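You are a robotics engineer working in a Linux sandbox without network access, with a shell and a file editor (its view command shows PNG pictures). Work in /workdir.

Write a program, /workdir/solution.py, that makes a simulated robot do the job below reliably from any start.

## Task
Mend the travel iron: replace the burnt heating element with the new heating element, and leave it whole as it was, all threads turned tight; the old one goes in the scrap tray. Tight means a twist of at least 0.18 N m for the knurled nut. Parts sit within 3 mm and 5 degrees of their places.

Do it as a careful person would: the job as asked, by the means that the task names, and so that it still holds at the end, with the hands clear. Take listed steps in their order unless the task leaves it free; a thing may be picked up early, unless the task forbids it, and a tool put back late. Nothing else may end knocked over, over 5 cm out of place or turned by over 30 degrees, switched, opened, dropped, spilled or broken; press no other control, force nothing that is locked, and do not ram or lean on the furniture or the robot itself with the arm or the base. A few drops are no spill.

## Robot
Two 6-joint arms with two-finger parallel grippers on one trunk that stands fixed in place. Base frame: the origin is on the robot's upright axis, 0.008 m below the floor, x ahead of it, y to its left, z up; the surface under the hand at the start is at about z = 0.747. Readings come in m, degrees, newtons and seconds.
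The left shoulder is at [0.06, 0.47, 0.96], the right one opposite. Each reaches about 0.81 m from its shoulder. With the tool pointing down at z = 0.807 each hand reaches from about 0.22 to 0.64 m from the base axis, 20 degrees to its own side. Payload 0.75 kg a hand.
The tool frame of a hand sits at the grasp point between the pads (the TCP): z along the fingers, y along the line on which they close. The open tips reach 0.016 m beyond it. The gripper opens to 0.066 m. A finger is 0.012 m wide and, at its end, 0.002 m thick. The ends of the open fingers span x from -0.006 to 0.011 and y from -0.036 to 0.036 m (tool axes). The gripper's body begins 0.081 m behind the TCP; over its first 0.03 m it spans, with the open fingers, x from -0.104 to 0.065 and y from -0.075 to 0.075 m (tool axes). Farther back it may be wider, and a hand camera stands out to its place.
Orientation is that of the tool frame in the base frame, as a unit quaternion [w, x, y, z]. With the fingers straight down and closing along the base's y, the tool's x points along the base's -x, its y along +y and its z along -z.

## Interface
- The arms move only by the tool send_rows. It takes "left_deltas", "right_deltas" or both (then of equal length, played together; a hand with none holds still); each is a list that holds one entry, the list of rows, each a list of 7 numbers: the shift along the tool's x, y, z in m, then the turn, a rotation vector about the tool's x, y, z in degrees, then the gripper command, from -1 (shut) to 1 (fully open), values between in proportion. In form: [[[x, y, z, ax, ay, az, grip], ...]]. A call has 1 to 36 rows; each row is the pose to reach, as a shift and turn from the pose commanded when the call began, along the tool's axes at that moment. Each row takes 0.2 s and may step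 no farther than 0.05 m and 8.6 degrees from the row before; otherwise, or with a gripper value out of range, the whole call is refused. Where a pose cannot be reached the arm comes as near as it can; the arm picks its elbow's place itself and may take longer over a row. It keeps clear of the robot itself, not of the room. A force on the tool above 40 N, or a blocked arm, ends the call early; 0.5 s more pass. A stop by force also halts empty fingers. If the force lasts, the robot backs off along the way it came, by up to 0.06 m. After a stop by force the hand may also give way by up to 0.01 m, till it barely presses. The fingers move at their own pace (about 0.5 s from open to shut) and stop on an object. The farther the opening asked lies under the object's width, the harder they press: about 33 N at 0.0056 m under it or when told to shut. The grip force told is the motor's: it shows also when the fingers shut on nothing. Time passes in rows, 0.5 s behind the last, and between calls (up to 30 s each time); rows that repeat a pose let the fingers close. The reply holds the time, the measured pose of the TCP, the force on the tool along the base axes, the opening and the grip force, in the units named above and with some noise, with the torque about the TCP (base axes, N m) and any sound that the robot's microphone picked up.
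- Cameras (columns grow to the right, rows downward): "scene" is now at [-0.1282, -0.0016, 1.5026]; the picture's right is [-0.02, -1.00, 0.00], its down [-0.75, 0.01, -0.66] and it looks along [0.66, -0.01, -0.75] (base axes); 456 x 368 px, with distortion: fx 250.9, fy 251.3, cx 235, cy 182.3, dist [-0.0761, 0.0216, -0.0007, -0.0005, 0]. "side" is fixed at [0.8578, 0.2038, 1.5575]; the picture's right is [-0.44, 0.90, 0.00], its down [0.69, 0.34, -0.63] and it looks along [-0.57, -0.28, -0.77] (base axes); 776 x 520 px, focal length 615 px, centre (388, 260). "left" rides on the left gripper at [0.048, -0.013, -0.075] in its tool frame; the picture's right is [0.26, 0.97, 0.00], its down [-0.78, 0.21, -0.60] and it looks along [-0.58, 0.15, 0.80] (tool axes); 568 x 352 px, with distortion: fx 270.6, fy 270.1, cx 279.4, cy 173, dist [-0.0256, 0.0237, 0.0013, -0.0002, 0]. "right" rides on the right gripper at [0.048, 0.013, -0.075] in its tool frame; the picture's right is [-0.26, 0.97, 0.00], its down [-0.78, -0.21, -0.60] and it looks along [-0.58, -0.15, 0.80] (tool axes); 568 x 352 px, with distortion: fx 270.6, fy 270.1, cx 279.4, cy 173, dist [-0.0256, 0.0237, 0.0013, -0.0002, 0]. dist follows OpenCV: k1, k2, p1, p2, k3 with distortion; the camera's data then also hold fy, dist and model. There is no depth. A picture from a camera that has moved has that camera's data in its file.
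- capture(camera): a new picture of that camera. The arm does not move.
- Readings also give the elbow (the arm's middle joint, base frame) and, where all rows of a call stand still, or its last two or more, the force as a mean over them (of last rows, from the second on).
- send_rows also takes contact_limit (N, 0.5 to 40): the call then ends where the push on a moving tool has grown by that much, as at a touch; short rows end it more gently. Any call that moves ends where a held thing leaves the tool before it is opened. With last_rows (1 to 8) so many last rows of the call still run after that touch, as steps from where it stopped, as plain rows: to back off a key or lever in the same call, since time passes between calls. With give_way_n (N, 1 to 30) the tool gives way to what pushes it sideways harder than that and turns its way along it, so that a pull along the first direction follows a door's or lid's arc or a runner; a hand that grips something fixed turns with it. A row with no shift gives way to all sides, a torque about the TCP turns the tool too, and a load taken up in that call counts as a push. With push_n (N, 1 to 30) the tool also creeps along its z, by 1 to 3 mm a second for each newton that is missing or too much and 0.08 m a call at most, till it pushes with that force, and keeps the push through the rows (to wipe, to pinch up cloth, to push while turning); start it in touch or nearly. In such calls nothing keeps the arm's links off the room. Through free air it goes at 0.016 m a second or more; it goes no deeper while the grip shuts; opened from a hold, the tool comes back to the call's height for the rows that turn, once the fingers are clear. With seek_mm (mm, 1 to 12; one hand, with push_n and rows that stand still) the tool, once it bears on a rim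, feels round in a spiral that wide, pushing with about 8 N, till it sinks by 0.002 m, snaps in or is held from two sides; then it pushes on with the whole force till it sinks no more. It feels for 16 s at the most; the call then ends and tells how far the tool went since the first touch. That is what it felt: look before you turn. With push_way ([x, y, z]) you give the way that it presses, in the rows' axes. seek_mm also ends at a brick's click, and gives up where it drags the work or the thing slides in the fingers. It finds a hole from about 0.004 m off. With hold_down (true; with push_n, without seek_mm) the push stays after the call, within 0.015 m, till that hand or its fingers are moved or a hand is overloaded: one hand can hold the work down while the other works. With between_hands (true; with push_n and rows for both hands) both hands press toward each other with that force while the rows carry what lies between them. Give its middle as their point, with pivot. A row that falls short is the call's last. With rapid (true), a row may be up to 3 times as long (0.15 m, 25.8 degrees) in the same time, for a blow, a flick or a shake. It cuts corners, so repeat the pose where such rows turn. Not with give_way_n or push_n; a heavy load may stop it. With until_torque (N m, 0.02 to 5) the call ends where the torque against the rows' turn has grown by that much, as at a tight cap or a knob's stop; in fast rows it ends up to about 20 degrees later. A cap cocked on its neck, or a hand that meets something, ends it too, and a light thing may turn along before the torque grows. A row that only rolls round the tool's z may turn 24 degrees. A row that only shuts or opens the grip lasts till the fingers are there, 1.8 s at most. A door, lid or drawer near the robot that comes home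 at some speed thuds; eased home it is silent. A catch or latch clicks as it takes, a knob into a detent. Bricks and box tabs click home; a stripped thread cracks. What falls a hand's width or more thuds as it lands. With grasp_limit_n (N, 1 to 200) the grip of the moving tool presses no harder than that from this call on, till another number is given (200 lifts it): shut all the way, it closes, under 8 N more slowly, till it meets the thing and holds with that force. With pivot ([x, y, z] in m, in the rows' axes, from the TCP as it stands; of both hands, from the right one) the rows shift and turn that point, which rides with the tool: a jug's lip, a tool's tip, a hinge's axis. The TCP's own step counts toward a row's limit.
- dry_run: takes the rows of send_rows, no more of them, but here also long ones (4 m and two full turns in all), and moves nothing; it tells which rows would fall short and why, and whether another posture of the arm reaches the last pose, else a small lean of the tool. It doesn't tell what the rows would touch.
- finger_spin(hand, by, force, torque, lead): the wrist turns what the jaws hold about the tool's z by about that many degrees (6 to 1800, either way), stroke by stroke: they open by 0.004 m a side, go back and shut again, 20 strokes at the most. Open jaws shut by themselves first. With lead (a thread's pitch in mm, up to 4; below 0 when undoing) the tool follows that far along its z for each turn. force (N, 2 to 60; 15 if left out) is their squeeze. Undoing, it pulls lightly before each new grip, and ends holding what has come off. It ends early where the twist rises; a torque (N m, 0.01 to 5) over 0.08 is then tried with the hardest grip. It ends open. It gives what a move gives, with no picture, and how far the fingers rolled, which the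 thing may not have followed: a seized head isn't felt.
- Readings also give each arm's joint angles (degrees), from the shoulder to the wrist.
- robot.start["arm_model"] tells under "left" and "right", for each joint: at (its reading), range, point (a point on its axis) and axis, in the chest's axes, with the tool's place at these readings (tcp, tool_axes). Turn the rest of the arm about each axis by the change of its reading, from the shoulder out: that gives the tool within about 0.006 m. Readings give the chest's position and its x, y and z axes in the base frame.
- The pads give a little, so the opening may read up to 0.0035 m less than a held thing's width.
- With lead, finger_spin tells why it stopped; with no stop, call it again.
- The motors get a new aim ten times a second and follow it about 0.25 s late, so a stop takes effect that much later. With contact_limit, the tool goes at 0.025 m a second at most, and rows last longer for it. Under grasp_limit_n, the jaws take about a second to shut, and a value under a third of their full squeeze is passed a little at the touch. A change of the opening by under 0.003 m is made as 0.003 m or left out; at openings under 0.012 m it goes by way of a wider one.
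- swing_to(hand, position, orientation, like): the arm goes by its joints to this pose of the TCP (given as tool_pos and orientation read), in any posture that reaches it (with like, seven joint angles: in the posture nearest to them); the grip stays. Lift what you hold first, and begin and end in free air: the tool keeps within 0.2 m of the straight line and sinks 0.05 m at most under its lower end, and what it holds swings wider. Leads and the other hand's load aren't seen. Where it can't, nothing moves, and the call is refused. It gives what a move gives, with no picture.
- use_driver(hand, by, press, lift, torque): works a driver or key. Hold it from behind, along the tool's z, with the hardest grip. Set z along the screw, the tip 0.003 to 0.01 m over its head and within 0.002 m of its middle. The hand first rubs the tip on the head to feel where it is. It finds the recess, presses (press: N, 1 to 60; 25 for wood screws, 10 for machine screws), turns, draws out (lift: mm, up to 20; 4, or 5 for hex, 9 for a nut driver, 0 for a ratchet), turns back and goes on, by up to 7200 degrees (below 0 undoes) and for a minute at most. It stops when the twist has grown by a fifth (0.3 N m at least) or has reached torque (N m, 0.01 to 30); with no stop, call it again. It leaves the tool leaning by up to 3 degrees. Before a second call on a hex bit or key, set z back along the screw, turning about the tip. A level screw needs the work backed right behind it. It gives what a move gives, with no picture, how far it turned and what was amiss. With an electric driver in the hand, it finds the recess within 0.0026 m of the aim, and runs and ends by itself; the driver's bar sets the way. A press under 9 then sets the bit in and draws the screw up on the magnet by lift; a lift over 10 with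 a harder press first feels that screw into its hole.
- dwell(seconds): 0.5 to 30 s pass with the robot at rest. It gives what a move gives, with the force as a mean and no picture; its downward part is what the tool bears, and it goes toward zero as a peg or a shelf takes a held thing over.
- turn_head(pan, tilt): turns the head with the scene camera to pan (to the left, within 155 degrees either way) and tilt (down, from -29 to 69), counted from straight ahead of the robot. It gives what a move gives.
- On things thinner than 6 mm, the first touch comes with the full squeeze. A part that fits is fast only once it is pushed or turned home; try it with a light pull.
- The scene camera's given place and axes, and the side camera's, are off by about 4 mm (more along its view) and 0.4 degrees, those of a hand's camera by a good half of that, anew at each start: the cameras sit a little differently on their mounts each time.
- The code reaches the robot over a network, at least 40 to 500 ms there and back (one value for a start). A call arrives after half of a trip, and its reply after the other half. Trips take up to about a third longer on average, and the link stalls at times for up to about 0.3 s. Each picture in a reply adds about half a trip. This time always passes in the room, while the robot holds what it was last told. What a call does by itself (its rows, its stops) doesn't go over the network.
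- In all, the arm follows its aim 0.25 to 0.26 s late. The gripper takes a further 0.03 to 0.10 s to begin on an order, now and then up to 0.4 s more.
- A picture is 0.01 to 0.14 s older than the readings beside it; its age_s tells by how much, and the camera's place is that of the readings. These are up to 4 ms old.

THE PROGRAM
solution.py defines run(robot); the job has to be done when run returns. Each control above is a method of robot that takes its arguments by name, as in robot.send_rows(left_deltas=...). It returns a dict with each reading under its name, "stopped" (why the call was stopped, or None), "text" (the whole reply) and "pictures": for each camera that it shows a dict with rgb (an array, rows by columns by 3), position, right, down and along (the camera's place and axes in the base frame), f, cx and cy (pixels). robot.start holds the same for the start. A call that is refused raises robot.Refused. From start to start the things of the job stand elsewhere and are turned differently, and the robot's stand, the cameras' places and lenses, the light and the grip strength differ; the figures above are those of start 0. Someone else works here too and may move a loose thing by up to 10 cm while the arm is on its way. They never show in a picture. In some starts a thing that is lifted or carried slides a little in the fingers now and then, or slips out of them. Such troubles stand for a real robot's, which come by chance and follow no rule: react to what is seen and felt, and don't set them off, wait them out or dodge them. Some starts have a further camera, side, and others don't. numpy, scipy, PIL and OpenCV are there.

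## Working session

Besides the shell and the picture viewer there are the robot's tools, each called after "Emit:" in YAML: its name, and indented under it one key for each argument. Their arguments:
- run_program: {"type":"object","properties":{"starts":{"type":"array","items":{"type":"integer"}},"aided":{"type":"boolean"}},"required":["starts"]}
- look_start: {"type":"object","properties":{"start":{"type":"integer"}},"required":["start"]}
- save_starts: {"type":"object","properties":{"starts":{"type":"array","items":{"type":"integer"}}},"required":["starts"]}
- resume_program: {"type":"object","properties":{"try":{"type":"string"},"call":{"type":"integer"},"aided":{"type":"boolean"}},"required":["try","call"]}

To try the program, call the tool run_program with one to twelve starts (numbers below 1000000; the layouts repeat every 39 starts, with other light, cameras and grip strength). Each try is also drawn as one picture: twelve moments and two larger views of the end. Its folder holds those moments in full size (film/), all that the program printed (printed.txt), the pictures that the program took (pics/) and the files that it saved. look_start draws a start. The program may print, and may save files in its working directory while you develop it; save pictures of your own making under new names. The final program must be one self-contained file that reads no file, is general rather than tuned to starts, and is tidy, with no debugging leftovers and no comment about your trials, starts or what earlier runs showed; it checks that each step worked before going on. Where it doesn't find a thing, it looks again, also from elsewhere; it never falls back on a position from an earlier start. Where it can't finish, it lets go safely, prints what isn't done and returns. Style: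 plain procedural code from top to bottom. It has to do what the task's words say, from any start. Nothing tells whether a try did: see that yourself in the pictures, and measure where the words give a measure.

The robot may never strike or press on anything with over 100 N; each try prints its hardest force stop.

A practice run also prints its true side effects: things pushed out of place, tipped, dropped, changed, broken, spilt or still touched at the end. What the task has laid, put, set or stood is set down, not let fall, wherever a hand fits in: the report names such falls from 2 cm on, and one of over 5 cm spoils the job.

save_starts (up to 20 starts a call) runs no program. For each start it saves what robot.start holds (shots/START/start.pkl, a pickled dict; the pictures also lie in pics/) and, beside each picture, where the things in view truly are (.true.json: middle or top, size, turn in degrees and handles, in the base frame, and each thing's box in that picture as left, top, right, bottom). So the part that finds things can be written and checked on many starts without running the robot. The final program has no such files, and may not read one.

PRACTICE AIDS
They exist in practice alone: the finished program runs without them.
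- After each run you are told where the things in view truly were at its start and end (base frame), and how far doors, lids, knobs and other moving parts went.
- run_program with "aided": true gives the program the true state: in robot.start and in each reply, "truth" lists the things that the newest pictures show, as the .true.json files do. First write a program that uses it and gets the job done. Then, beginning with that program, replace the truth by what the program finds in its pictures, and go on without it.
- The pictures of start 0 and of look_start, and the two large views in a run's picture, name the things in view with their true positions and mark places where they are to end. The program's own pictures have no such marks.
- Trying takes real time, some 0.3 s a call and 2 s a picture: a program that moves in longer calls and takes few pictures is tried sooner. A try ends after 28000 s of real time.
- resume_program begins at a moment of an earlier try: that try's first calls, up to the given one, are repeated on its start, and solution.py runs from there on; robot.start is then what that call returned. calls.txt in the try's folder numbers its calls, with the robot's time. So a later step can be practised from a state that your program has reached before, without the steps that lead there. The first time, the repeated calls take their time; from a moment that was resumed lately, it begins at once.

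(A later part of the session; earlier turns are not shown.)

```bash
cd /workdir && wc -l src/* && cat src/e_arms.py src/f_seeing.py
```

```text
  100 src/a_geometry.py
   62 src/b_mesh.py
   76 src/c_models.py
  155 src/d_vision.py
  160 src/e_arms.py
  152 src/f_seeing.py
  224 src/g_planning.py
  350 src/h_handling.py
  165 src/i_finding.py
   88 src/j_job.py
 1532 total
# ---------------------------------------------------------------- arms

SHOULDER = np.array([0.06, -0.47, 0.96])
UPPER_ARM, ELBOW_SET, FOREARM, WRIST = 0.30585, 11.227, 0.3, 0.1997
MIRROR = {"left": np.diag([1.0, -1, 1, 1]), "right": np.eye(4)}
STIFFNESS = np.array([0.75, 4.6, 4.0, 1.3, 2.5, 0.18])  # N m per degree
WIDEST = 0.066


def tool_at(hand, joints):
    """Forward kinematics."""
    pose = (shift(*SHOULDER) @ turn("z", joints[0]) @ turn("y", joints[1] + ELBOW_SET) @ shift(0, 0, UPPER_ARM)
            @ turn("y", joints[2] - ELBOW_SET) @ shift(0, 0, FOREARM)
            @ turn("z", joints[3]) @ turn("y", joints[4]) @ turn("z", joints[5]) @ shift(0, 0, WRIST))
    return MIRROR[hand] @ pose @ MIRROR[hand]


def joints_for(hand, pose):
    """Inverse kinematics, elbow up. Out of reach, the arm is stretched."""
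    pose = MIRROR[hand] @ pose @ MIRROR[hand]
    wrist = pose[:3, 3] - WRIST * pose[:3, 2] - SHOULDER
    span = min(length(wrist), 0.6005)
    slope = bearing([wrist[2], length(wrist[:2])])
    upper, fore = (np.degrees(np.arccos(np.clip((a * a + span * span - b * b) / (2 * a * span), -1, 1)))
                   for a, b in ((UPPER_ARM, FOREARM), (FOREARM, UPPER_ARM)))
    rest = turn("y", -slope - fore) @ turn("z", -bearing(wrist)) @ pose
    return np.array([bearing(wrist), slope - upper - ELBOW_SET, upper + fore + ELBOW_SET,
                     bearing(rest[:2, 2]), tilt_of(rest), bearing(rest[2, :2] * [-1, 1])])


def spin_of(arm, pose):
    """How far the last joint is rolled from its middle at this pose, clockwise as seen along the tool."""
    return joints_for(arm.hand, pose)[5] * MIRROR[arm.hand][1, 1]


def note(arm, reply):
    """Keep the arm's readings from a reply."""
    pose = shift(*reply[arm.hand + "_tool_pos"])
    pose[:3, :3] = Rotation.from_quat(np.roll(reply[arm.hand + "_orientation"], -1)).as_matrix()
    arm.joints = joints_for(arm.hand, pose)
    arm.opening = reply[arm.hand + "_opening"]
    arm.force, arm.moment = np.array(reply[arm.hand + "_force"]), np.array(reply[arm.hand + "_moment"])
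    arm.heard += reply.get("heard") or ""


def where(arm):
    return tool_at(arm.hand, arm.joints + arm.offsets)


def meant(arm):
    """Where the tool was last sent."""
    return tool_at(arm.hand, arm.goal + arm.offsets)


def droop(joints):
    """How far each joint sags under its aim, and how far friction makes it trail."""
    reach = np.sin(np.radians([joints[1] + ELBOW_SET, joints[1] + joints[2]])) @ [UPPER_ARM, FOREARM]
    return np.array([0, 2.3 * reach, 0.45, 0, 0, 0]), np.array([0.08, 1.6 * reach, 0.3, 0.2, 0.2, 0.2])


def renew_aim(arm):
    """In free air, tell the arm its aim outright: rows only add to the last one, so their errors add up."""
    pose = tool_at(arm.hand, arm.aim)
    with suppress(arm.robot.Refused):
        note(arm, arm.robot.swing_to(
            hand=arm.hand, position=pose[:3, 3].tolist(), like=np.insert(arm.aim, 2, 0).tolist(),
            orientation=np.roll(Rotation.from_matrix(pose[:3, :3]).as_quat(), 1).tolist()))
        arm.jolted = False


def halt_here(arm):
    arm.aim, arm.goal, arm.push, arm.jolted = arm.joints - droop(arm.joints)[0], arm.joints, 0, True


def send(arm, steps, **options):
    """Send rows with the present grip. Tells why the call was stopped, if it was."""
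    rows = [[*map(float, step), float(np.clip(2 * arm.grip / WIDEST - 1, -1, 1))] for step in steps]
    reply = arm.robot.send_rows(**{arm.hand + "_deltas": [rows]}, **options)
    note(arm, reply)
    if reply["stopped"]:
        halt_here(arm)
    return reply["stopped"]


def play(arm, aims):
    for first in range(0, len(aims), 28):
        origin, batch = inverse(tool_at(arm.hand, arm.aim)), aims[first:first + 28]
        arm.aim = batch[-1]
        stopped = send(arm, [to_step(origin @ tool_at(arm.hand, aim)) for aim in batch])
        if stopped:
            raise Trouble(stopped)


def between(hand, start, end, shares):
    """Poses on a straight line, along which the wrist turns as its joints allow."""
    a, b = joints_for(hand, start), joints_for(hand, end)
    poses = [tool_at(hand, a + share * (b - a)) for share in shares]
    for pose, share in zip(poses, shares):
        pose[:3, 3] = start[:3, 3] + share * (end[:3, 3] - start[:3, 3])
    return poses


def glide(arm, *poses, pace=0.025, push=0):
    """Move straight through the poses, leading the joints by their sag and friction.

    The last pose is leant on with push newtons, downward.
    """
    path, start = [], meant(arm)
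    for end in poses:
        change = joints_for(arm.hand, end) - joints_for(arm.hand, start)
        turning = np.abs(change[[0, 3, 5]]).sum() + abs(change[[1, 2, 4]].sum())
        count = int(max(length(gap(start, end)[:3]) / pace, turning / 4.5, abs(push - arm.push) / 4)) + 1
        even = np.arange(1, count + 1) / count
        path += between(arm.hand, start, end, even * even * (3 - 2 * even))
        start = end
    aims = []
    for pose, force in zip(path, np.linspace(arm.push, push, len(path) + 1)[1:]):
        joints = joints_for(arm.hand, pose) - arm.offsets
        sag, trail = droop(joints)
        arm.goal, arm.slack = joints, np.clip(arm.slack + 6 * (joints - arm.goal), -trail, trail)
        heights = np.array([tool_at(arm.hand, joints + nudge)[2, 3] for nudge in np.eye(7, 6)])
        aims.append(joints - sag + arm.slack - force * np.degrees(heights[:6] - heights[6]) / STIFFNESS)
    arm.push = push
    play(arm, aims + aims[-1:])


def check_arrival(arm, pose, within):
    """Where the arm falls short of a pose, that pose is not planned for again."""
    if length(gap(where(arm), pose)[:3]) > within:
        arm.barred.append(joints_for(arm.hand, pose))
        halt_here(arm)
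        raise Trouble(f"the {arm.hand} arm can't get to {pose[:3, 3].round(2)}")


def home_in(arm, pose, within):
    """Come down to the pose again and again till the readings agree. Gives the trim that this took."""
    trim = np.zeros(6)
    for attempt in range(12):
        glide(arm, raised(nudged(pose, trim), 0.012), nudged(pose, trim), pace=0.005)
        check_arrival(arm, nudged(pose, trim), 0.015)
        miss = gap(where(arm), pose)
        if length(miss[:2]) < within and abs(miss[2]) < 0.002:
            break
        trim += miss / (1.3 + 0.6 * attempt)
    return trim


def roll(arm, angle, pace=23, **options):
    """Turn the last joint alone, clockwise as seen along the tool. Tells whether that was stopped."""
    count = int(abs(angle) / pace) + 1
    change = np.eye(6)[5] * angle * MIRROR[arm.hand][1, 1]
    arm.aim, arm.goal = arm.aim + change, arm.goal + change
    return send(arm, [[0, 0, 0, 0, 0, angle * (i + 1) / count] for i in range(count)], **options)


def set_grip(arm, opening, **options):
    arm.grip = opening
    send(arm, np.zeros((2, 6)), **options)


# ---------------------------------------------------------------- seeing

# How far off a guess may be: shift and turn along the base axes or, in the hand, the tool's.
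LEVEL = np.array([0.008, 0.008, 0.0002, 0.05, 0.05, 6])
LYING = np.array([0.008, 0.008, 0.0003, 0.2, 0.2, 6])
LOOSE = np.array([0.008, 0.008, 0.008, 6, 6, 6])
ON_PINS = np.array([0.0003, 0.0003, 0.004, 0, 0, 0])
IN_HAND = np.array([0.001, 0.0005, 0.0001, 0.05, 0.2, 1])
SLIDING = np.array([0.005, 0.0005, 0.004, 0.5, 10, 2])
CONVINCING = 0.45


def lose(cell, name, words):
    """Note that a part, or the iron with it, has to be searched for. Gives the trouble to raise."""
    cell.lost.add("sole" if name in cell.stack else name)
    return Trouble(words)


def middle_of(cell, name, pose=None):
    return apply(cell.poses[name] if pose is None else pose, MIDDLES[name] * cell.size)


def fingers_seen(mount, opening):
    return [(FINGERS[side], inverse(mount) @ shift(0, side * opening / 2, 0)) for side in (1, -1)]


def parts_seen(cell, camera, poses):
    return [(MODELS[name], inverse(camera) @ pose @ scaled(cell.size)) for name, pose in poses.items()]


def hand_view(arm):
    """A new picture from the hand, with the camera's pose corrected."""
    view = make_view(arm.robot.capture(camera=arm.hand)["pictures"][arm.hand])
    arm.joints = joints_for(arm.hand, view.pose @ inverse(arm.stated_mount))
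    view.pose, view.blinds = where(arm) @ arm.mount, fingers_seen(arm.mount, arm.opening)
    return view


def fit(cell, view, poses, spread, pivot=None):
    """Fit parts, by name and guessed pose, as one body. Gives their poses and the share of contour found."""
    if pivot is None:
        pivot = shift(*np.mean([middle_of(cell, *part) for part in poses.items()], 0))
    others = view.blinds + parts_seen(cell, view.pose, {name: cell.poses[name] for name in cell.stack if name not in poses})

    def placed(x):
        change = pivot @ to_pose(x * spread) @ inverse(pivot)
        return {name: change @ pose for name, pose in poses.items()}

    x, (samples,) = align([view], lambda x: parts_seen(cell, view.pose, placed(x)) + others)
    weight = samples.weight * (samples.body < len(poses))
    return placed(x), weight @ samples.support / (weight.sum() + 3)


def lying(cell, name, spot, attitude):
    """The part's pose on the table, turned so, with its middle over the spot."""
    sized = attitude @ scaled(cell.size)
    lowest = apply(sized, MODELS[name].points)[:, 2].min()
    return shift(*(spot[:2] - apply(sized, MIDDLES[name])[:2]), cell.table - lowest) @ attitude


def settled(cell, name, pose):
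    """The pose flat on the table that this one comes close to, or None."""
    for face in FACES[name]:
        rest = lying(cell, name, middle_of(cell, name, pose), turn("z", yaw_of(pose @ inverse(face))) @ face)
        if length(apply(rest - pose, MODELS[name].points)).max() < 0.005:
            return rest


def clearly_better(name, share, plain_share):
    """Whether a freer fit beats the plain one. Glints on the nut's chamfer easily pass for a tilt."""
    return share > plain_share + (0.2 if name == "nut" and plain_share > CONVINCING else 0.07)


def see_load(cell, arm):
    """Take a picture and find how the held part sits in the fingers. Gives the view."""
    view, name = hand_view(arm), arm.held
    fits = [fit(cell, view, {name: where(arm) @ arm.hold}, spread, where(arm) @ shift(0, 0, 0.008))
            for spread in (IN_HAND, SLIDING)]
    poses, share = fits[int(clearly_better(name, fits[1][1], fits[0][1]))]
    view.shows_load = share > CONVINCING
    if view.shows_load:
        arm.hold = inverse(where(arm)) @ poses[name]
    view.blinds += parts_seen(cell, view.pose, poses)
    return view


def locate(cell, arm, name):
    """Find a part with the hand's camera, from where the hand is. The iron is found as a whole."""
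    view = see_load(cell, arm) if arm.held else hand_view(arm)
    if name in cell.stack:
        poses, share = fit(cell, view, {part: cell.poses[part] for part in cell.stack}, LEVEL)
    else:
        poses, share = fit(cell, view, {name: cell.poses[name]}, LOOSE)
        for rest in (settled(cell, name, cell.poses[name]), settled(cell, name, poses[name])):
            if rest is not None:
                level, level_share = fit(cell, view, {name: rest}, LYING)
                if not clearly_better(name, share, level_share):
                    poses, share = level, level_share
                    break
    if share < CONVINCING:
        raise lose(cell, name, f"the {name} is not where it was")
    cell.poses.update(poses)
    return view


def height_on_pins(cell, arm, name):
    """See how high over its seat the topmost part of the iron stands."""
    view = locate(cell, arm, "sole")
    poses, share = fit(cell, view, {name: cell.poses[name]}, ON_PINS)
    if share < CONVINCING:
        cell.stack.remove(name)
        raise lose(cell, name, f"the {name} is not on the iron")
    height = gap(cell.poses["sole"], poses[name])[2]
    cell.poses[name] = raised(cell.poses["sole"], height if height > 0.002 else 0)
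    LOG('on pins', name, height * 1e3)
    return height


def fit_mount(arm, views):
    """Find how the camera truly sits on the hand, from the outlines of the open fingers."""
    def mount(x):
        return arm.stated_mount @ to_pose(x * [0.002, 0.002, 0.003, 0.25, 0.25, 0.25])

    x, _ = align(views, lambda x: fingers_seen(mount(x), WIDEST))
    arm.mount = mount(x)


def fit_offsets(cell, sightings):
    """Find the joints' offsets and the iron's size and place from sightings: (arm, joints, pose in the camera)."""
    middle, guess = shift(0, 0, 0.04), cell.poses["sole"]
    guess = shift(*guess[:2, 3], cell.table) @ turn("z", yaw_of(guess))

    def unpack(x):
        offsets = dict(zip(HANDS, x[:12].reshape(2, 6) * [1, 0.5, 0.7, 2, 2, 2.5]))
        return offsets, 1 + 0.06 * x[12], nudged(guess, [*x[13:16] * 0.015, 0, 0, x[16] * 10])

    def misses(x):
        offsets, growth, iron = unpack(x)
        return np.array([gap(iron @ middle, tool_at(arm.hand, joints + offsets[arm.hand]) @ arm.mount
                             @ scaled(growth) @ seen @ scaled(1 / growth) @ middle)
                         for arm, joints, seen in sightings]) / [0.0005, 0.0005, 0.0006, 0.25, 0.25, 0.25]

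    x = least_squares(lambda x: np.r_[misses(x).ravel(), x], np.zeros(17), loss="soft_l1", f_scale=2).x
    if np.abs(misses(x)).max() > 10:
        raise Trouble("the views of the iron disagree")
    offsets, growth, iron = unpack(x)
    for arm in cell.arms:
        arm.offsets = offsets[arm.hand]
    cell.size, cell.table = cell.size * growth, iron[2, 3]
    cell.poses.update({name: iron for name in cell.stack})
```

```bash
cd /workdir && cat src/g_planning.py
```

```text
# ---------------------------------------------------------------- planning

DOWN = turn("y", 180)
TIPS = shift(0, 0, 0.016)
LOWEST, HIGHEST = np.array([[-60, -60, 28, -140, 14, -166], [110, 67.5, 165, 140, 120, 166]])
# Balls that cover the open hand: x, y, z and radius in the tool's frame.
HAND = np.array([(4, 35, 4, 8), (4, -35, 4, 8), (2, 42, -20, 16), (2, -42, -20, 16), (0, 50, -55, 26),
                 (0, -50, -55, 26), (48, 0, -85, 25), (0, 42, -112, 38), (0, -42, -112, 38), (-72, 0, -112, 36),
                 (0, 0, -150, 45), (0, 0, -200, 50)]) / 1000
# Where the fingertips take each part (x, z), and how wide it is there.
GRIPS = {"handle": (0.0045, 0.081, 0.025), "nut": (0, 0.046, 0.026), "hood": (0.018, 0.0335, 0.032),
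         "burnt element": (0.012, 0.0112, 0.055), "new element": (0.012, 0.0112, 0.055)}


def shoulder_of(arm):
    return apply(MIRROR[arm.hand], SHOULDER)


def nearest_arm(cell, point):
    return min(cell.arms, key=lambda arm: length(point[:2] - shoulder_of(arm)[:2]))


def other_arm(cell, arm):
    return cell.arms[arm is cell.arms[0]]


def in_reach(arm, pose):
    joints = joints_for(arm.hand, pose)
    return ((joints > LOWEST) & (joints < HIGHEST)).all() and all(length(joints - bad) > 20 for bad in arm.barred)


def cloud(cell, name, pose):
    """Points all over a part."""
    model = MODELS[name]
    return apply(pose @ scaled(cell.size), np.vstack([model.points, model.points[model.faces].mean(1)])[::3])


def obstacles(cell, but=()):
    """What stands on the table, as points to look up."""
    carried = [arm.held for arm in cell.arms]
    return cKDTree(np.vstack([cell.clutter] + [cloud(cell, name, pose) for name, pose in cell.poses.items()
                                               if name not in but and name not in carried]))


def hand_balls(pose, opening):
    inward = np.sign(HAND[:, 1]) * (HAND[:, 2] > -0.06) * (WIDEST - opening) / 2
    return apply(pose, HAND[:, :3] - np.outer(inward, [0, 1, 0])), HAND[:, 3]


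def room_from_robot(points):
    """Distance from the beam that carries the robot's shoulders, and from their columns."""
    columns = np.hypot(points[:, 0] - SHOULDER[0], np.abs(points[:, 1]) + SHOULDER[1]) - 0.09
    return np.minimum(np.maximum(points[:, 0] - 0.175, points[:, 2] - 0.835), columns)


def room_for_hand(cell, things, pose, opening=WIDEST):
    """The hand's least distance from the things, the table and the beam."""
    balls, radius = hand_balls(pose, opening)
    table = np.where(radius > 0.02, balls[:, 2] - cell.table, 1)
    return (np.min([things.query(balls)[0], room_from_robot(balls), table], 0) - radius).min()


def travel(cell, arm, pose):
    """Go to the pose, as high over the things as the hand and its load need."""
    if arm.jolted:
        renew_aim(arm)
    start, things = meant(arm), obstacles(cell)
    load = cloud(cell, arm.held, arm.hold)[::3] if arm.held else apply(TIPS, HAND[:2, :3])
    for level in np.arange(min(start[2, 3], pose[2, 3]), 2, 0.015):
        ends = [raised(end, max(0, level - end[2, 3])) for end in (start, pose)]
        if level > cell.table + 0.2 or all(
                min(room_for_hand(cell, things, step), things.query(apply(step, load))[0].min(),
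                    apply(step, load)[:, 2].min() - cell.table) > 0.022
                for step in between(arm.hand, *ends, np.linspace(0, 1, 25))):
            break
    glide(arm, *ends, pose, pace=0.02 if arm.held else 0.027)
    renew_aim(arm)
    check_arrival(arm, pose, 0.02)


def go_home(cell, arm):
    """Take the arm aside, out of the other's way and out of the head's view."""
    home = MIRROR[arm.hand] @ shift(0.3, -0.58, 1.03) @ turn("z", -25) @ DOWN @ MIRROR[arm.hand]
    if length(gap(where(arm), home)[:3]) > 0.03:
        travel(cell, arm, home)


def vantage(cell, arm, point, distance, spin):
    """A pose from which the hand's camera sees the point, between the fingers or beside its load.

    The wrist is rolled as near to spin as can be.
    """
    ray = np.array([0.62 if arm.hand == "left" else -0.62, -0.33, 1] if arm.held else [0, -0.1, 1])
    seen = apply(arm.mount, ray / length(ray) * distance)
    outward = turn("z", bearing(point - shoulder_of(arm)))
    things, choices = obstacles(cell), []
    for lean in range(0, 60, 10):
        for spin in range(0, 360, 15):
            pose = shift(*point) @ outward @ turn("y", -lean) @ turn("z", spin) @ DOWN @ shift(*-seen)
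            if in_reach(arm, pose) and room_for_hand(cell, things, pose) > 0.022:
                hidden = room_from_robot(np.linspace((pose @ arm.mount)[:3, 3], point - [0.07, 0, 0], 30)).min() < 0
                choices.append((abs(spin_of(arm, pose) - spin) + 3 * lean + 200 * hidden, pose))
    if not choices and distance < 0.45:
        return vantage(cell, arm, point, distance + 0.03, spin)
    if not choices:
        raise Trouble(f"the {arm.hand} hand can't get a view of {point.round(2)}")
    return min(choices, key=lambda choice: choice[0])[1]


def opening_for(cell, name):
    return min(GRIPS[name][2] * cell.size + 0.018, WIDEST)


def grasps(cell, name):
    """Poses of the tool in the part's frame, the upright ones first."""
    x, z, _ = np.array(GRIPS[name]) * cell.size
    tips = [shift(x, 0, z + abs(lean) / 12000) @ turn("y", lean) for lean in (0, 12, -12, 24, -24, 36, -36)]
    if name == "nut":
        tips = [turn("z", spin) @ tip for tip in tips[:5] for spin in range(0, 180, 30)]
    if name == "handle":
        tips += [shift(x, 0, 0.094 * cell.size) @ turn("x", side * lean) @ shift(0, 0, -depth)
                 for lean, depth in ((18, 0.013), (45, 0.008), (70, 0.004), (110, 0.004), (145, 0.008))
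                 for side in (1, -1)]
    return [tip @ turn("z", spin) @ DOWN @ inverse(TIPS) for tip in tips for spin in (0, 180)]


def hover(pose):
    """The pose over a grasp from which the hand's camera sees the whole part."""
    return raised(pose, 0.055) @ shift(0.03, 0, 0)


def strain(arm, pose):
    """How awkward a pose is: leaning, near the wrist's stop or at arm's length."""
    joints = joints_for(arm.hand, pose)
    return tilt_of(pose @ DOWN) + abs(joints[5]) / 20 + max(0, 55 - joints[2])


def ways_to_grasp(cell, things, name, place, among):
    """Those (arm, grasp) pairs that work with the part at this place."""
    def works(arm, pose):
        return (tilt_of(pose @ DOWN) < 75 and in_reach(arm, pose) and in_reach(arm, hover(pose))
                and room_for_hand(cell, things, pose, opening_for(cell, name)) > 0.004)

    return [(arm, grasp) for arm, grasp in among if works(arm, place @ grasp)]


def free_places(cell, name, near, face):
    """Poses in which the part would lie on bare table, clear of all else, the roomiest and nearest first."""
    own = cloud(cell, name, lying(cell, name, np.zeros(2), face))[::4]
    parts = cKDTree(np.vstack([cloud(cell, *part) for part in cell.poses.items() if part[0] != name])[:, :2])
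    spots = cell.bare[np.argsort(length(cell.bare - near[:2]))[:900]]
    for margin in (0.055, 0.04, 0.025):
        for spot in spots[(parts.query(spots)[0] > margin) & (cell.taken.query(spots)[0] > margin / 2)]:
            for yaw in range(0, 360, 20):
                ground = apply(turn("z", yaw), own)[:, :2] + spot
                if cell.taken.query(ground)[0].min() > margin / 2 and parts.query(ground)[0].min() > margin:
                    yield lying(cell, name, spot, turn("z", yaw) @ face)


def plan_move(cell, name, goals):
    """The arm, grasp and place for carrying the part to one of the goals, or else to a stop on the way.

    A part that lies askew is first set down squarely.
    """
    start, things = cell.poses[name], obstacles(cell, but=cell.stack + [name])
    every = [(arm, grasp) for arm in cell.arms for grasp in grasps(cell, name)]
    square = [(arm, grasp) for arm, grasp in every if tilt_of(grasp @ DOWN) < (1 if name == "nut" else 40)]
    first = ways_to_grasp(cell, things if name in cell.stack else obstacles(cell, but=[name]), name, start, every)
    last = [way for goal in goals for way in ways_to_grasp(cell, things, name, goal, square)]

    def moves(place, onward):
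        return [Record(arm=arm, grasp=grasp, place=place, cost=strain(arm, start @ grasp) + strain(arm, place @ grasp) + onward)
                for arm, grasp in ways_to_grasp(cell, things, name, place, first)]

    found = [move for goal in goals for move in moves(goal, 0)
             if tilt_of(start) < 4 and any(move.grasp is grasp for _, grasp in last)]
    for face in FACES[name]:
        if any(strain(move.arm, move.place @ move.grasp) < 30 for move in found):
            break
        for place in islice(free_places(cell, name, np.array([0.33, 0.0]), face), 0, 6000, 5):
            onward = [strain(arm, place @ grasp) + min(strain(arm, goal @ grasp) for goal in goals)
                      for arm, grasp in ways_to_grasp(cell, things, name, place, last)]
            found += moves(place, 20 + min(onward, default=300))
            if len(found) > 400:
                break
    if not found:
        raise Trouble(f"there is no way to carry the {name}")
    return min(found, key=lambda move: move.cost)


def way_out(arm, pose):
    """Poses by which a hand leaves the iron toward its own shoulder."""
    back = np.append((shoulder_of(arm) - pose[:3, 3])[:2], 0)
    clear = raised(pose @ shift(0, 0, -0.04), 0.012)
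    return [raised(pose, 0.012), clear] + [shift(*back / length(back) * far) @ raised(clear, far / 3) for far in (0.05, 0.12)]


def plan_pull(cell):
    """The arm and grasp for the handle, and the other hand's pose for pressing on the hood, in the iron's frame."""
    iron, things, choices = cell.poses["sole"], obstacles(cell, but=cell.stack[:3]), []
    worker = nearest_arm(cell, iron[:3, 3])
    helper = other_arm(cell, worker)
    pulls = ways_to_grasp(cell, obstacles(cell, cell.stack), "handle", iron, [(worker, g) for g in grasps(cell, "handle")])
    outward = bearing(iron[:3, 3] - shoulder_of(helper))
    for (x, y, penalty), veer, lean, spin in product(
            ((0.083, 0, 5), (0.01, 0.029, 0), (0.01, -0.029, 0), (-0.055, 0.028, 10), (-0.055, -0.028, 10)),
            (0, 20, -20, 40, -40), (25, 35, 45, 55, 62), (0, 90, 180, 270)):
        pose = (shift(*apply(iron, np.array([x, y, 0.034]) * cell.size)) @ turn("z", outward + veer)
                @ turn("y", -lean) @ turn("z", spin) @ DOWN @ inverse(TIPS))
        path = [pose] + way_out(helper, pose)
        if all(in_reach(helper, step) and room_for_hand(cell, things, step, 0.008) > 0.005 for step in path):
            balls = np.array([hand_balls(step, 0.008)[0] for step in path])
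            for _, grasp in pulls:
                apart = min((length(balls[:, :, None] - hand_balls(raised(iron @ grasp, height), 0.025)[0])
                             - HAND[:, 3] - HAND[:, 3:]).min() for height in (0, 0.03))
                choices.append((penalty + abs(veer) / 4 + strain(helper, pose) / 2 + strain(worker, iron @ grasp)
                                + 100 * length(pose[:3, 3] - shoulder_of(helper)) + 2000 * max(0, 0.025 - apart),
                                grasp, inverse(iron) @ pose))
                LOGP(choices[-1][0], x, y, veer, lean, spin, round(apart * 1e3), round(tilt_of(grasp @ DOWN)))
    if not choices:
        raise Trouble("the hands can't both reach the iron")
    return worker, *min(choices, key=lambda choice: choice[0])[1:]
```

```bash
cd /workdir && cat src/h_handling.py
```

```text
# ---------------------------------------------------------------- handling

# How high over its seat a part is when it meets the pins' tips.
ENTRY = {"burnt element": 0.045, "new element": 0.045, "hood": 0.029, "nut": 0.015, "handle": 0.0135}
SNUG, TIGHT = 0.11, 0.27  # N m; tight is 0.18 and a margin for the friction in the wrist.
SWING = 155  # How far the wrist rolls to either side of its middle.


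def go_to(cell, arm, pose):
    """Go to the pose with the other arm out of the way; an empty hand opens."""
    go_home(cell, other_arm(cell, arm))
    if not arm.held:
        arm.grip = WIDEST
    travel(cell, arm, pose)


def look_from(cell, arm, pose, name):
    go_to(cell, arm, pose)
    locate(cell, arm, name)


def look_at(cell, arm, name, spin):
    look_from(cell, arm, vantage(cell, arm, middle_of(cell, name), 0.22, spin), name)


def calibrate(cell, name):
    """Look at the iron from several sides with each hand, to learn the arms' errors and the iron's size."""
    sightings, worker = [], nearest_arm(cell, middle_of(cell, name))
    for arm in (other_arm(cell, worker), worker):
        views = []
        for distance, spin in ((0.3, -40), (0.22, -130), (0.2, 0), (0.22, 130), (0.3, 50)):
            go_to(cell, arm, vantage(cell, arm, middle_of(cell, "nut"), distance, spin))
            views.append(hand_view(arm))
            pose = recognise(cell, views[-1], cell.stack)
            if pose is None:
                raise lose(cell, name, "the iron is not where it was")
            cell.poses.update(dict.fromkeys(cell.stack, pose))
            sightings.append((arm, arm.joints, inverse(views[-1].pose) @ pose))
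        fit_mount(arm, views)
    fit_offsets(cell, sightings)


def close_on(cell, arm, name):
    """Shut the fingers on a part. They push it to their middle; the tall handle tips rather than slides."""
    arm.heard = ""
    set_grip(arm, 0)
    if not -0.008 < arm.opening - GRIPS[name][2] * cell.size < 0.004:
        raise lose(cell, name, f"the fingers missed the {name}")
    hold = inverse(where(arm)) @ cell.poses[name]
    off = apply(hold, np.array([GRIPS[name][0], 0, GRIPS[name][1] + 0.01]) * cell.size)[1]
    arm.hold = turn("x", -np.degrees(off / 0.055) * (name == "handle")) @ shift(0, -off, 0) @ hold


def take_hold(cell, arm, name, grasp):
    """Close the fingers on a part, after a last look at it."""
    def tool(height):
        return raised(cell.poses[name] @ grasp, height)

    look_from(cell, arm, hover(tool(0)), name)
    arm.grip = opening_for(cell, name)
    glide(arm, tool(0.03), pace=0.012)
    trim = home_in(arm, tool(0.018), 0.001)
    glide(arm, nudged(tool(0), trim), pace=0.004)
    if gap(tool(0), where(arm))[2] > 0.007:
        raise lose(cell, name, f"the fingers met something on their way to the {name}")
    close_on(cell, arm, name)


def lift(cell, arm, name):
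    """Lift the part in the fingers clear of the table or the pins."""
    height = 0.03
    if name in cell.stack:
        cell.stack.remove(name)
        height = ENTRY[name] * cell.size + 0.015 - height_over_seat(cell, arm)
    arm.held = name
    glide(arm, raised(meant(arm), height), pace=0.005)
    see_load(cell, arm)


def height_over_seat(cell, arm):
    return (inverse(cell.poses["sole"]) @ where(arm) @ arm.hold)[2, 3]


def let_go(cell, arm):
    if arm.held:
        cell.poses[arm.held], arm.held = where(arm) @ arm.hold, None
    start = raised(meant(arm), gap(meant(arm), where(arm))[2])
    set_grip(arm, min(arm.opening + 0.02, WIDEST))
    glide(arm, raised(start @ shift(0, 0, -0.025), 0.002), raised(start @ shift(0, 0, -0.03), 0.03), pace=0.01)
    set_grip(arm, WIDEST)


def set_down(cell, arm, place):
    """Lower the held part till its place bears it, and see where it has come to lie."""
    name = arm.held
    travel(cell, arm, raised(place, 0.025) @ inverse(arm.hold))
    see_load(cell, arm)
    glide(arm, *[raised(place, height) @ inverse(arm.hold) for height in (0.015, -0.004)], pace=0.004)
    let_go(cell, arm)
    locate(cell, arm, name)


def park(cell, arm):
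    """Stand the held part on the table, well within the arm's reach."""
    things, iron = obstacles(cell), cell.poses["sole"][:3, 3]
    for face in FACES[arm.held]:
        for place in free_places(cell, arm.held, (iron + shoulder_of(arm) + [0.33, 0, 0]) / 2, face):
            if (0.23 < length(place[:2, 3] - shoulder_of(arm)[:2]) < 0.56
                    and ways_to_grasp(cell, things, arm.held, place, [(arm, inverse(arm.hold))])):
                return set_down(cell, arm, place)
    raise Trouble(f"there is no room to put the {arm.held} down")


def pick_up(cell, name, move):
    take_hold(cell, move.arm, name, move.grasp)
    lift(cell, move.arm, name)


def bring_in_reach(cell, name, goals):
    """Change hands on the table till one arm can carry the part to one of the goals. Gives that last move."""
    for _ in range(4):
        move = plan_move(cell, name, goals)
        if any(move.place is goal for goal in goals):
            return move
        pick_up(cell, name, move)
        set_down(cell, move.arm, move.place)
    raise Trouble(f"the {name} doesn't get within reach")


def pull_handle(cell):
    """Pull the handle off its pins while the other hand holds the iron down."""
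    worker, grasp, press = plan_pull(cell)
    helper = other_arm(cell, worker)
    take_hold(cell, worker, "handle", grasp)
    start, spot = meant(worker), cell.poses["sole"] @ press
    path = way_out(helper, spot)
    helper.grip = 0.008
    travel(cell, helper, path[-1])
    try:
        glide(helper, *path[-2::-1], spot, pace=0.012)
        for pull in range(4, 33, 4):
            glide(helper, spot, push=helper.push + 4 * (helper.force[2] < min(pull + 8, 27)))
            glide(worker, raised(start, 0.003), push=-pull)
            if "pop" in worker.heard or height_over_seat(cell, worker) > 0.007:
                lift(cell, worker, "handle")
                return worker
        raise Trouble("the handle doesn't come off")
    finally:
        glide(worker, meant(worker))
        glide(helper, spot)
        glide(helper, *path, pace=0.015)
        helper.grip = WIDEST
        go_home(cell, helper)


def over_stud(cell, arm, height, spin):
    """The tool's pose for a nut that high above its seat, spin degrees clockwise from the wrist's middle."""
    pose = cell.poses["sole"] @ shift(0, 0, height) @ grasps(cell, "nut")[0]
    return pose @ turn("z", spin - spin_of(arm, pose))


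def go_to_nut(cell, spin):
    arm = nearest_arm(cell, middle_of(cell, "nut"))
    look_from(cell, arm, over_stud(cell, arm, 0.06, spin), "sole")
    arm.grip = opening_for(cell, "nut")
    glide(arm, over_stud(cell, arm, 0.028, spin), pace=0.012)
    return arm


def grip_nut(cell, arm, spin):
    """With the open fingers over the nut, wind the wrist back and take a new grip. Gives the nut's height."""
    roll(arm, spin - spin_of(arm, meant(arm)))
    height = height_on_pins(cell, arm, "nut")
    home_in(arm, over_stud(cell, arm, height, spin), 0.001)
    close_on(cell, arm, "nut")
    glide(arm, meant(arm), push=4)
    return height


def leave_nut(cell, arm):
    if arm.push:
        glide(arm, meant(arm))
    set_grip(arm, opening_for(cell, "nut"))
    glide(arm, raised(meant(arm), 0.02))
    renew_aim(arm)


def undo_nut(cell):
    """Unscrew the nut stroke by stroke, till it follows a light pull."""
    arm = go_to_nut(cell, SWING)
    for _ in range(16):
        height = grip_nut(cell, arm, SWING)
        roll(arm, -15, 1.5)
        roll(arm, 15 - 2 * SWING)
        TRUE('nut', 'hood')
        if height > 0.0045:
            start, level = meant(arm), where(arm)[2, 3]
            glide(arm, raised(start, 0.008), pace=0.004)
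            LOG('pull', height * 1e3, (where(arm)[2, 3] - level) * 1e3)
            if where(arm)[2, 3] > level + 0.004:
                lift(cell, arm, "nut")
                return arm
            glide(arm, start)
        leave_nut(cell, arm)
    raise Trouble("the nut doesn't come off")


def take_off(cell, name):
    if name in cell.stack and name != "hood":
        return park(cell, pull_handle(cell) if name == "handle" else undo_nut(cell))
    move = bring_in_reach(cell, name, [cell.poses["sole"]])
    pick_up(cell, name, move)
    park(cell, move.arm)


def in_tray(cell, name):
    find_tray(cell)
    return (np.abs(apply(inverse(cell.tray), middle_of(cell, name))) < [0.045, 0.035, 0.02]).all()


def scrap(cell, name):
    if in_tray(cell, name):
        return
    foot = shift(-MIDDLES[name][0] * cell.size, 0, -0.012 * cell.size)
    move = bring_in_reach(cell, name, [cell.tray @ turn("z", spin) @ foot for spin in (0, 180)])
    arm = move.arm
    pick_up(cell, name, move)
    travel(cell, arm, vantage(cell, arm, cell.tray[:3, 3], 0.28, spin_of(arm, move.place @ move.grasp)))
    view, floor = hand_view(arm), np.mgrid[-0.08:0.08:17j, -0.04:0.04:9j, 0:1].reshape(3, -1).T
    LOG('bare in tray', look_up(view, materials(cell, view)[..., STUFF.table], apply(cell.tray, floor), 0).mean())
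    if look_up(view, materials(cell, view)[..., STUFF.table], apply(cell.tray, floor), 0).mean() > 0.08:
        raise Trouble("the scrap tray is not where it was")
    set_down(cell, arm, move.place)
    if not in_tray(cell, name):
        raise Trouble(f"the {name} has missed the scrap tray")


def over_seat(cell, arm, height):
    """The tool's pose that holds its part so high above the seat."""
    return cell.poses["sole"] @ shift(0, 0, height) @ inverse(arm.hold)


def enter_pins(cell, arm):
    """Lower the held part till the pins are in its holes, trying round about while it rests on their tips.

    Gives the trim with which it went in.
    """
    entry = ENTRY[arm.held] * cell.size
    for attempt in range(4 if arm.held == "handle" else 8):
        travel(cell, arm, over_seat(cell, arm, entry + 0.02))
        view = locate(cell, arm, "sole") if arm.held == "nut" else see_load(cell, arm)
        if not view.shows_load:
            raise Trouble(f"the {arm.held} has slid in the fingers")
        cell.probes += 1
        aside = shift(*turn("z", 137 * cell.probes)[:3, 0] * 0.0014 * np.sqrt(attempt))
        trim = home_in(arm, aside @ over_seat(cell, arm, entry + 0.005), 0.0006)
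        TRUE(arm.held, 'hood')
        pose = nudged(aside @ over_seat(cell, arm, entry - 0.004), trim)
        glide(arm, pose, pace=0.002)
        LOG('touched', round(entry * 1e3, 1), to_step(inverse(cell.poses["sole"]) @ where(arm) @ arm.hold) * MM)
        glide(arm, raised(pose, -0.002), push=6)
        LOG('entered', arm.held, attempt, round(entry * 1e3, 1), to_step(inverse(cell.poses["sole"]) @ where(arm) @ arm.hold) * MM)
        TRUE(arm.held, 'hood')
        height = height_over_seat(cell, arm)
        glide(arm, nudged(aside @ over_seat(cell, arm, height), trim), push=3)
        if height < entry - 0.0045:
            return trim
    raise Trouble(f"the {arm.held} doesn't go on")


def press_home(arm, pose):
    """Press harder and harder, till the fit snaps or the arm's force limit is near."""
    for push in range(6, 40, 3):
        glide(arm, pose, push=push)
        if "snap" in arm.heard or length(arm.force) > 35:
            break
    glide(arm, pose)
    if "snap" not in arm.heard:
        raise Trouble(f"the {arm.held} doesn't snap home")


def put_on(cell, name):
    """Put a part on the iron's pins, unless it is on them already."""
    if name in cell.stack:
        return
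    move = bring_in_reach(cell, name, [cell.poses["sole"]])
    arm, seated = move.arm, move.place @ move.grasp
    look_from(cell, arm, hover(seated), "sole")
    pick_up(cell, name, move)
    if name == "nut":
        arm.hold = arm.hold @ turn("z", -SWING - spin_of(arm, seated))
    else:
        # A view past the load only tells whether the iron was moved; the empty hand's is finer.
        finer = dict(cell.poses)
        look_at(cell, arm, "sole", spin_of(arm, seated))
        if length(gap(finer["sole"], cell.poses["sole"])[:3]) < 0.007:
            cell.poses = finer
    trim = enter_pins(cell, arm)
    if name == "nut":
        roll(arm, 2 * SWING, until_torque=SNUG)
    elif name == "handle":
        press_home(arm, nudged(over_seat(cell, arm, 0.001), trim))
    else:
        glide(arm, nudged(over_seat(cell, arm, -0.005), trim), pace=0.003)
    height, highest = height_over_seat(cell, arm), 0.012 if name == "nut" else 0.005
    LOG('height', name, height * 1e3)
    if height > highest and "snap" not in arm.heard:
        raise Trouble(f"the {name} doesn't reach its seat")
    let_go(cell, arm)
    cell.stack.append(name)
    cell.poses[name] = raised(cell.poses["sole"], height if name == "nut" else 0)
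    if height_on_pins(cell, arm, name) > highest:
        cell.stack.remove(name)
        raise Trouble(f"the {name} is not down on its seat")
    TRUE(name, 'hood')


def wring(arm):
    """Turn the snug nut on by small steps, till it is well tight or the pads slide. Gives the highest torque."""
    torques = [0]
    for _ in range(22):
        roll(arm, 2, 1)
        TRUE('nut', 'hood')
        torques.append(arm.moment[2])
        if min(torques[-2:]) > TIGHT + 0.06:
            break
    return np.convolve(torques, [0.5, 0.5]).max()


def tighten(cell, name):
    """Run the nut down and turn it tight. Where it binds before it is down, turn it back."""
    put_on(cell, name)
    arm, snug = go_to_nut(cell, -SWING), False
    for _ in range(20):
        down = grip_nut(cell, arm, -SWING) < 0.003
        torque = 0
        if snug and down:
            LOG('CASE wring')
            torque = wring(arm)
        else:
            snug = bool(roll(arm, 2 * SWING, 9 if down else 23, until_torque=SNUG))
            TRUE(name, 'hood')
        if snug and not down:
            roll(arm, -SWING - spin_of(arm, meant(arm)))
        leave_nut(cell, arm)
        if torque > TIGHT:
            return print(f"The nut is tight: {torque:.2f} N m at the wrist.")
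    raise Trouble("the nut doesn't get tight")
```

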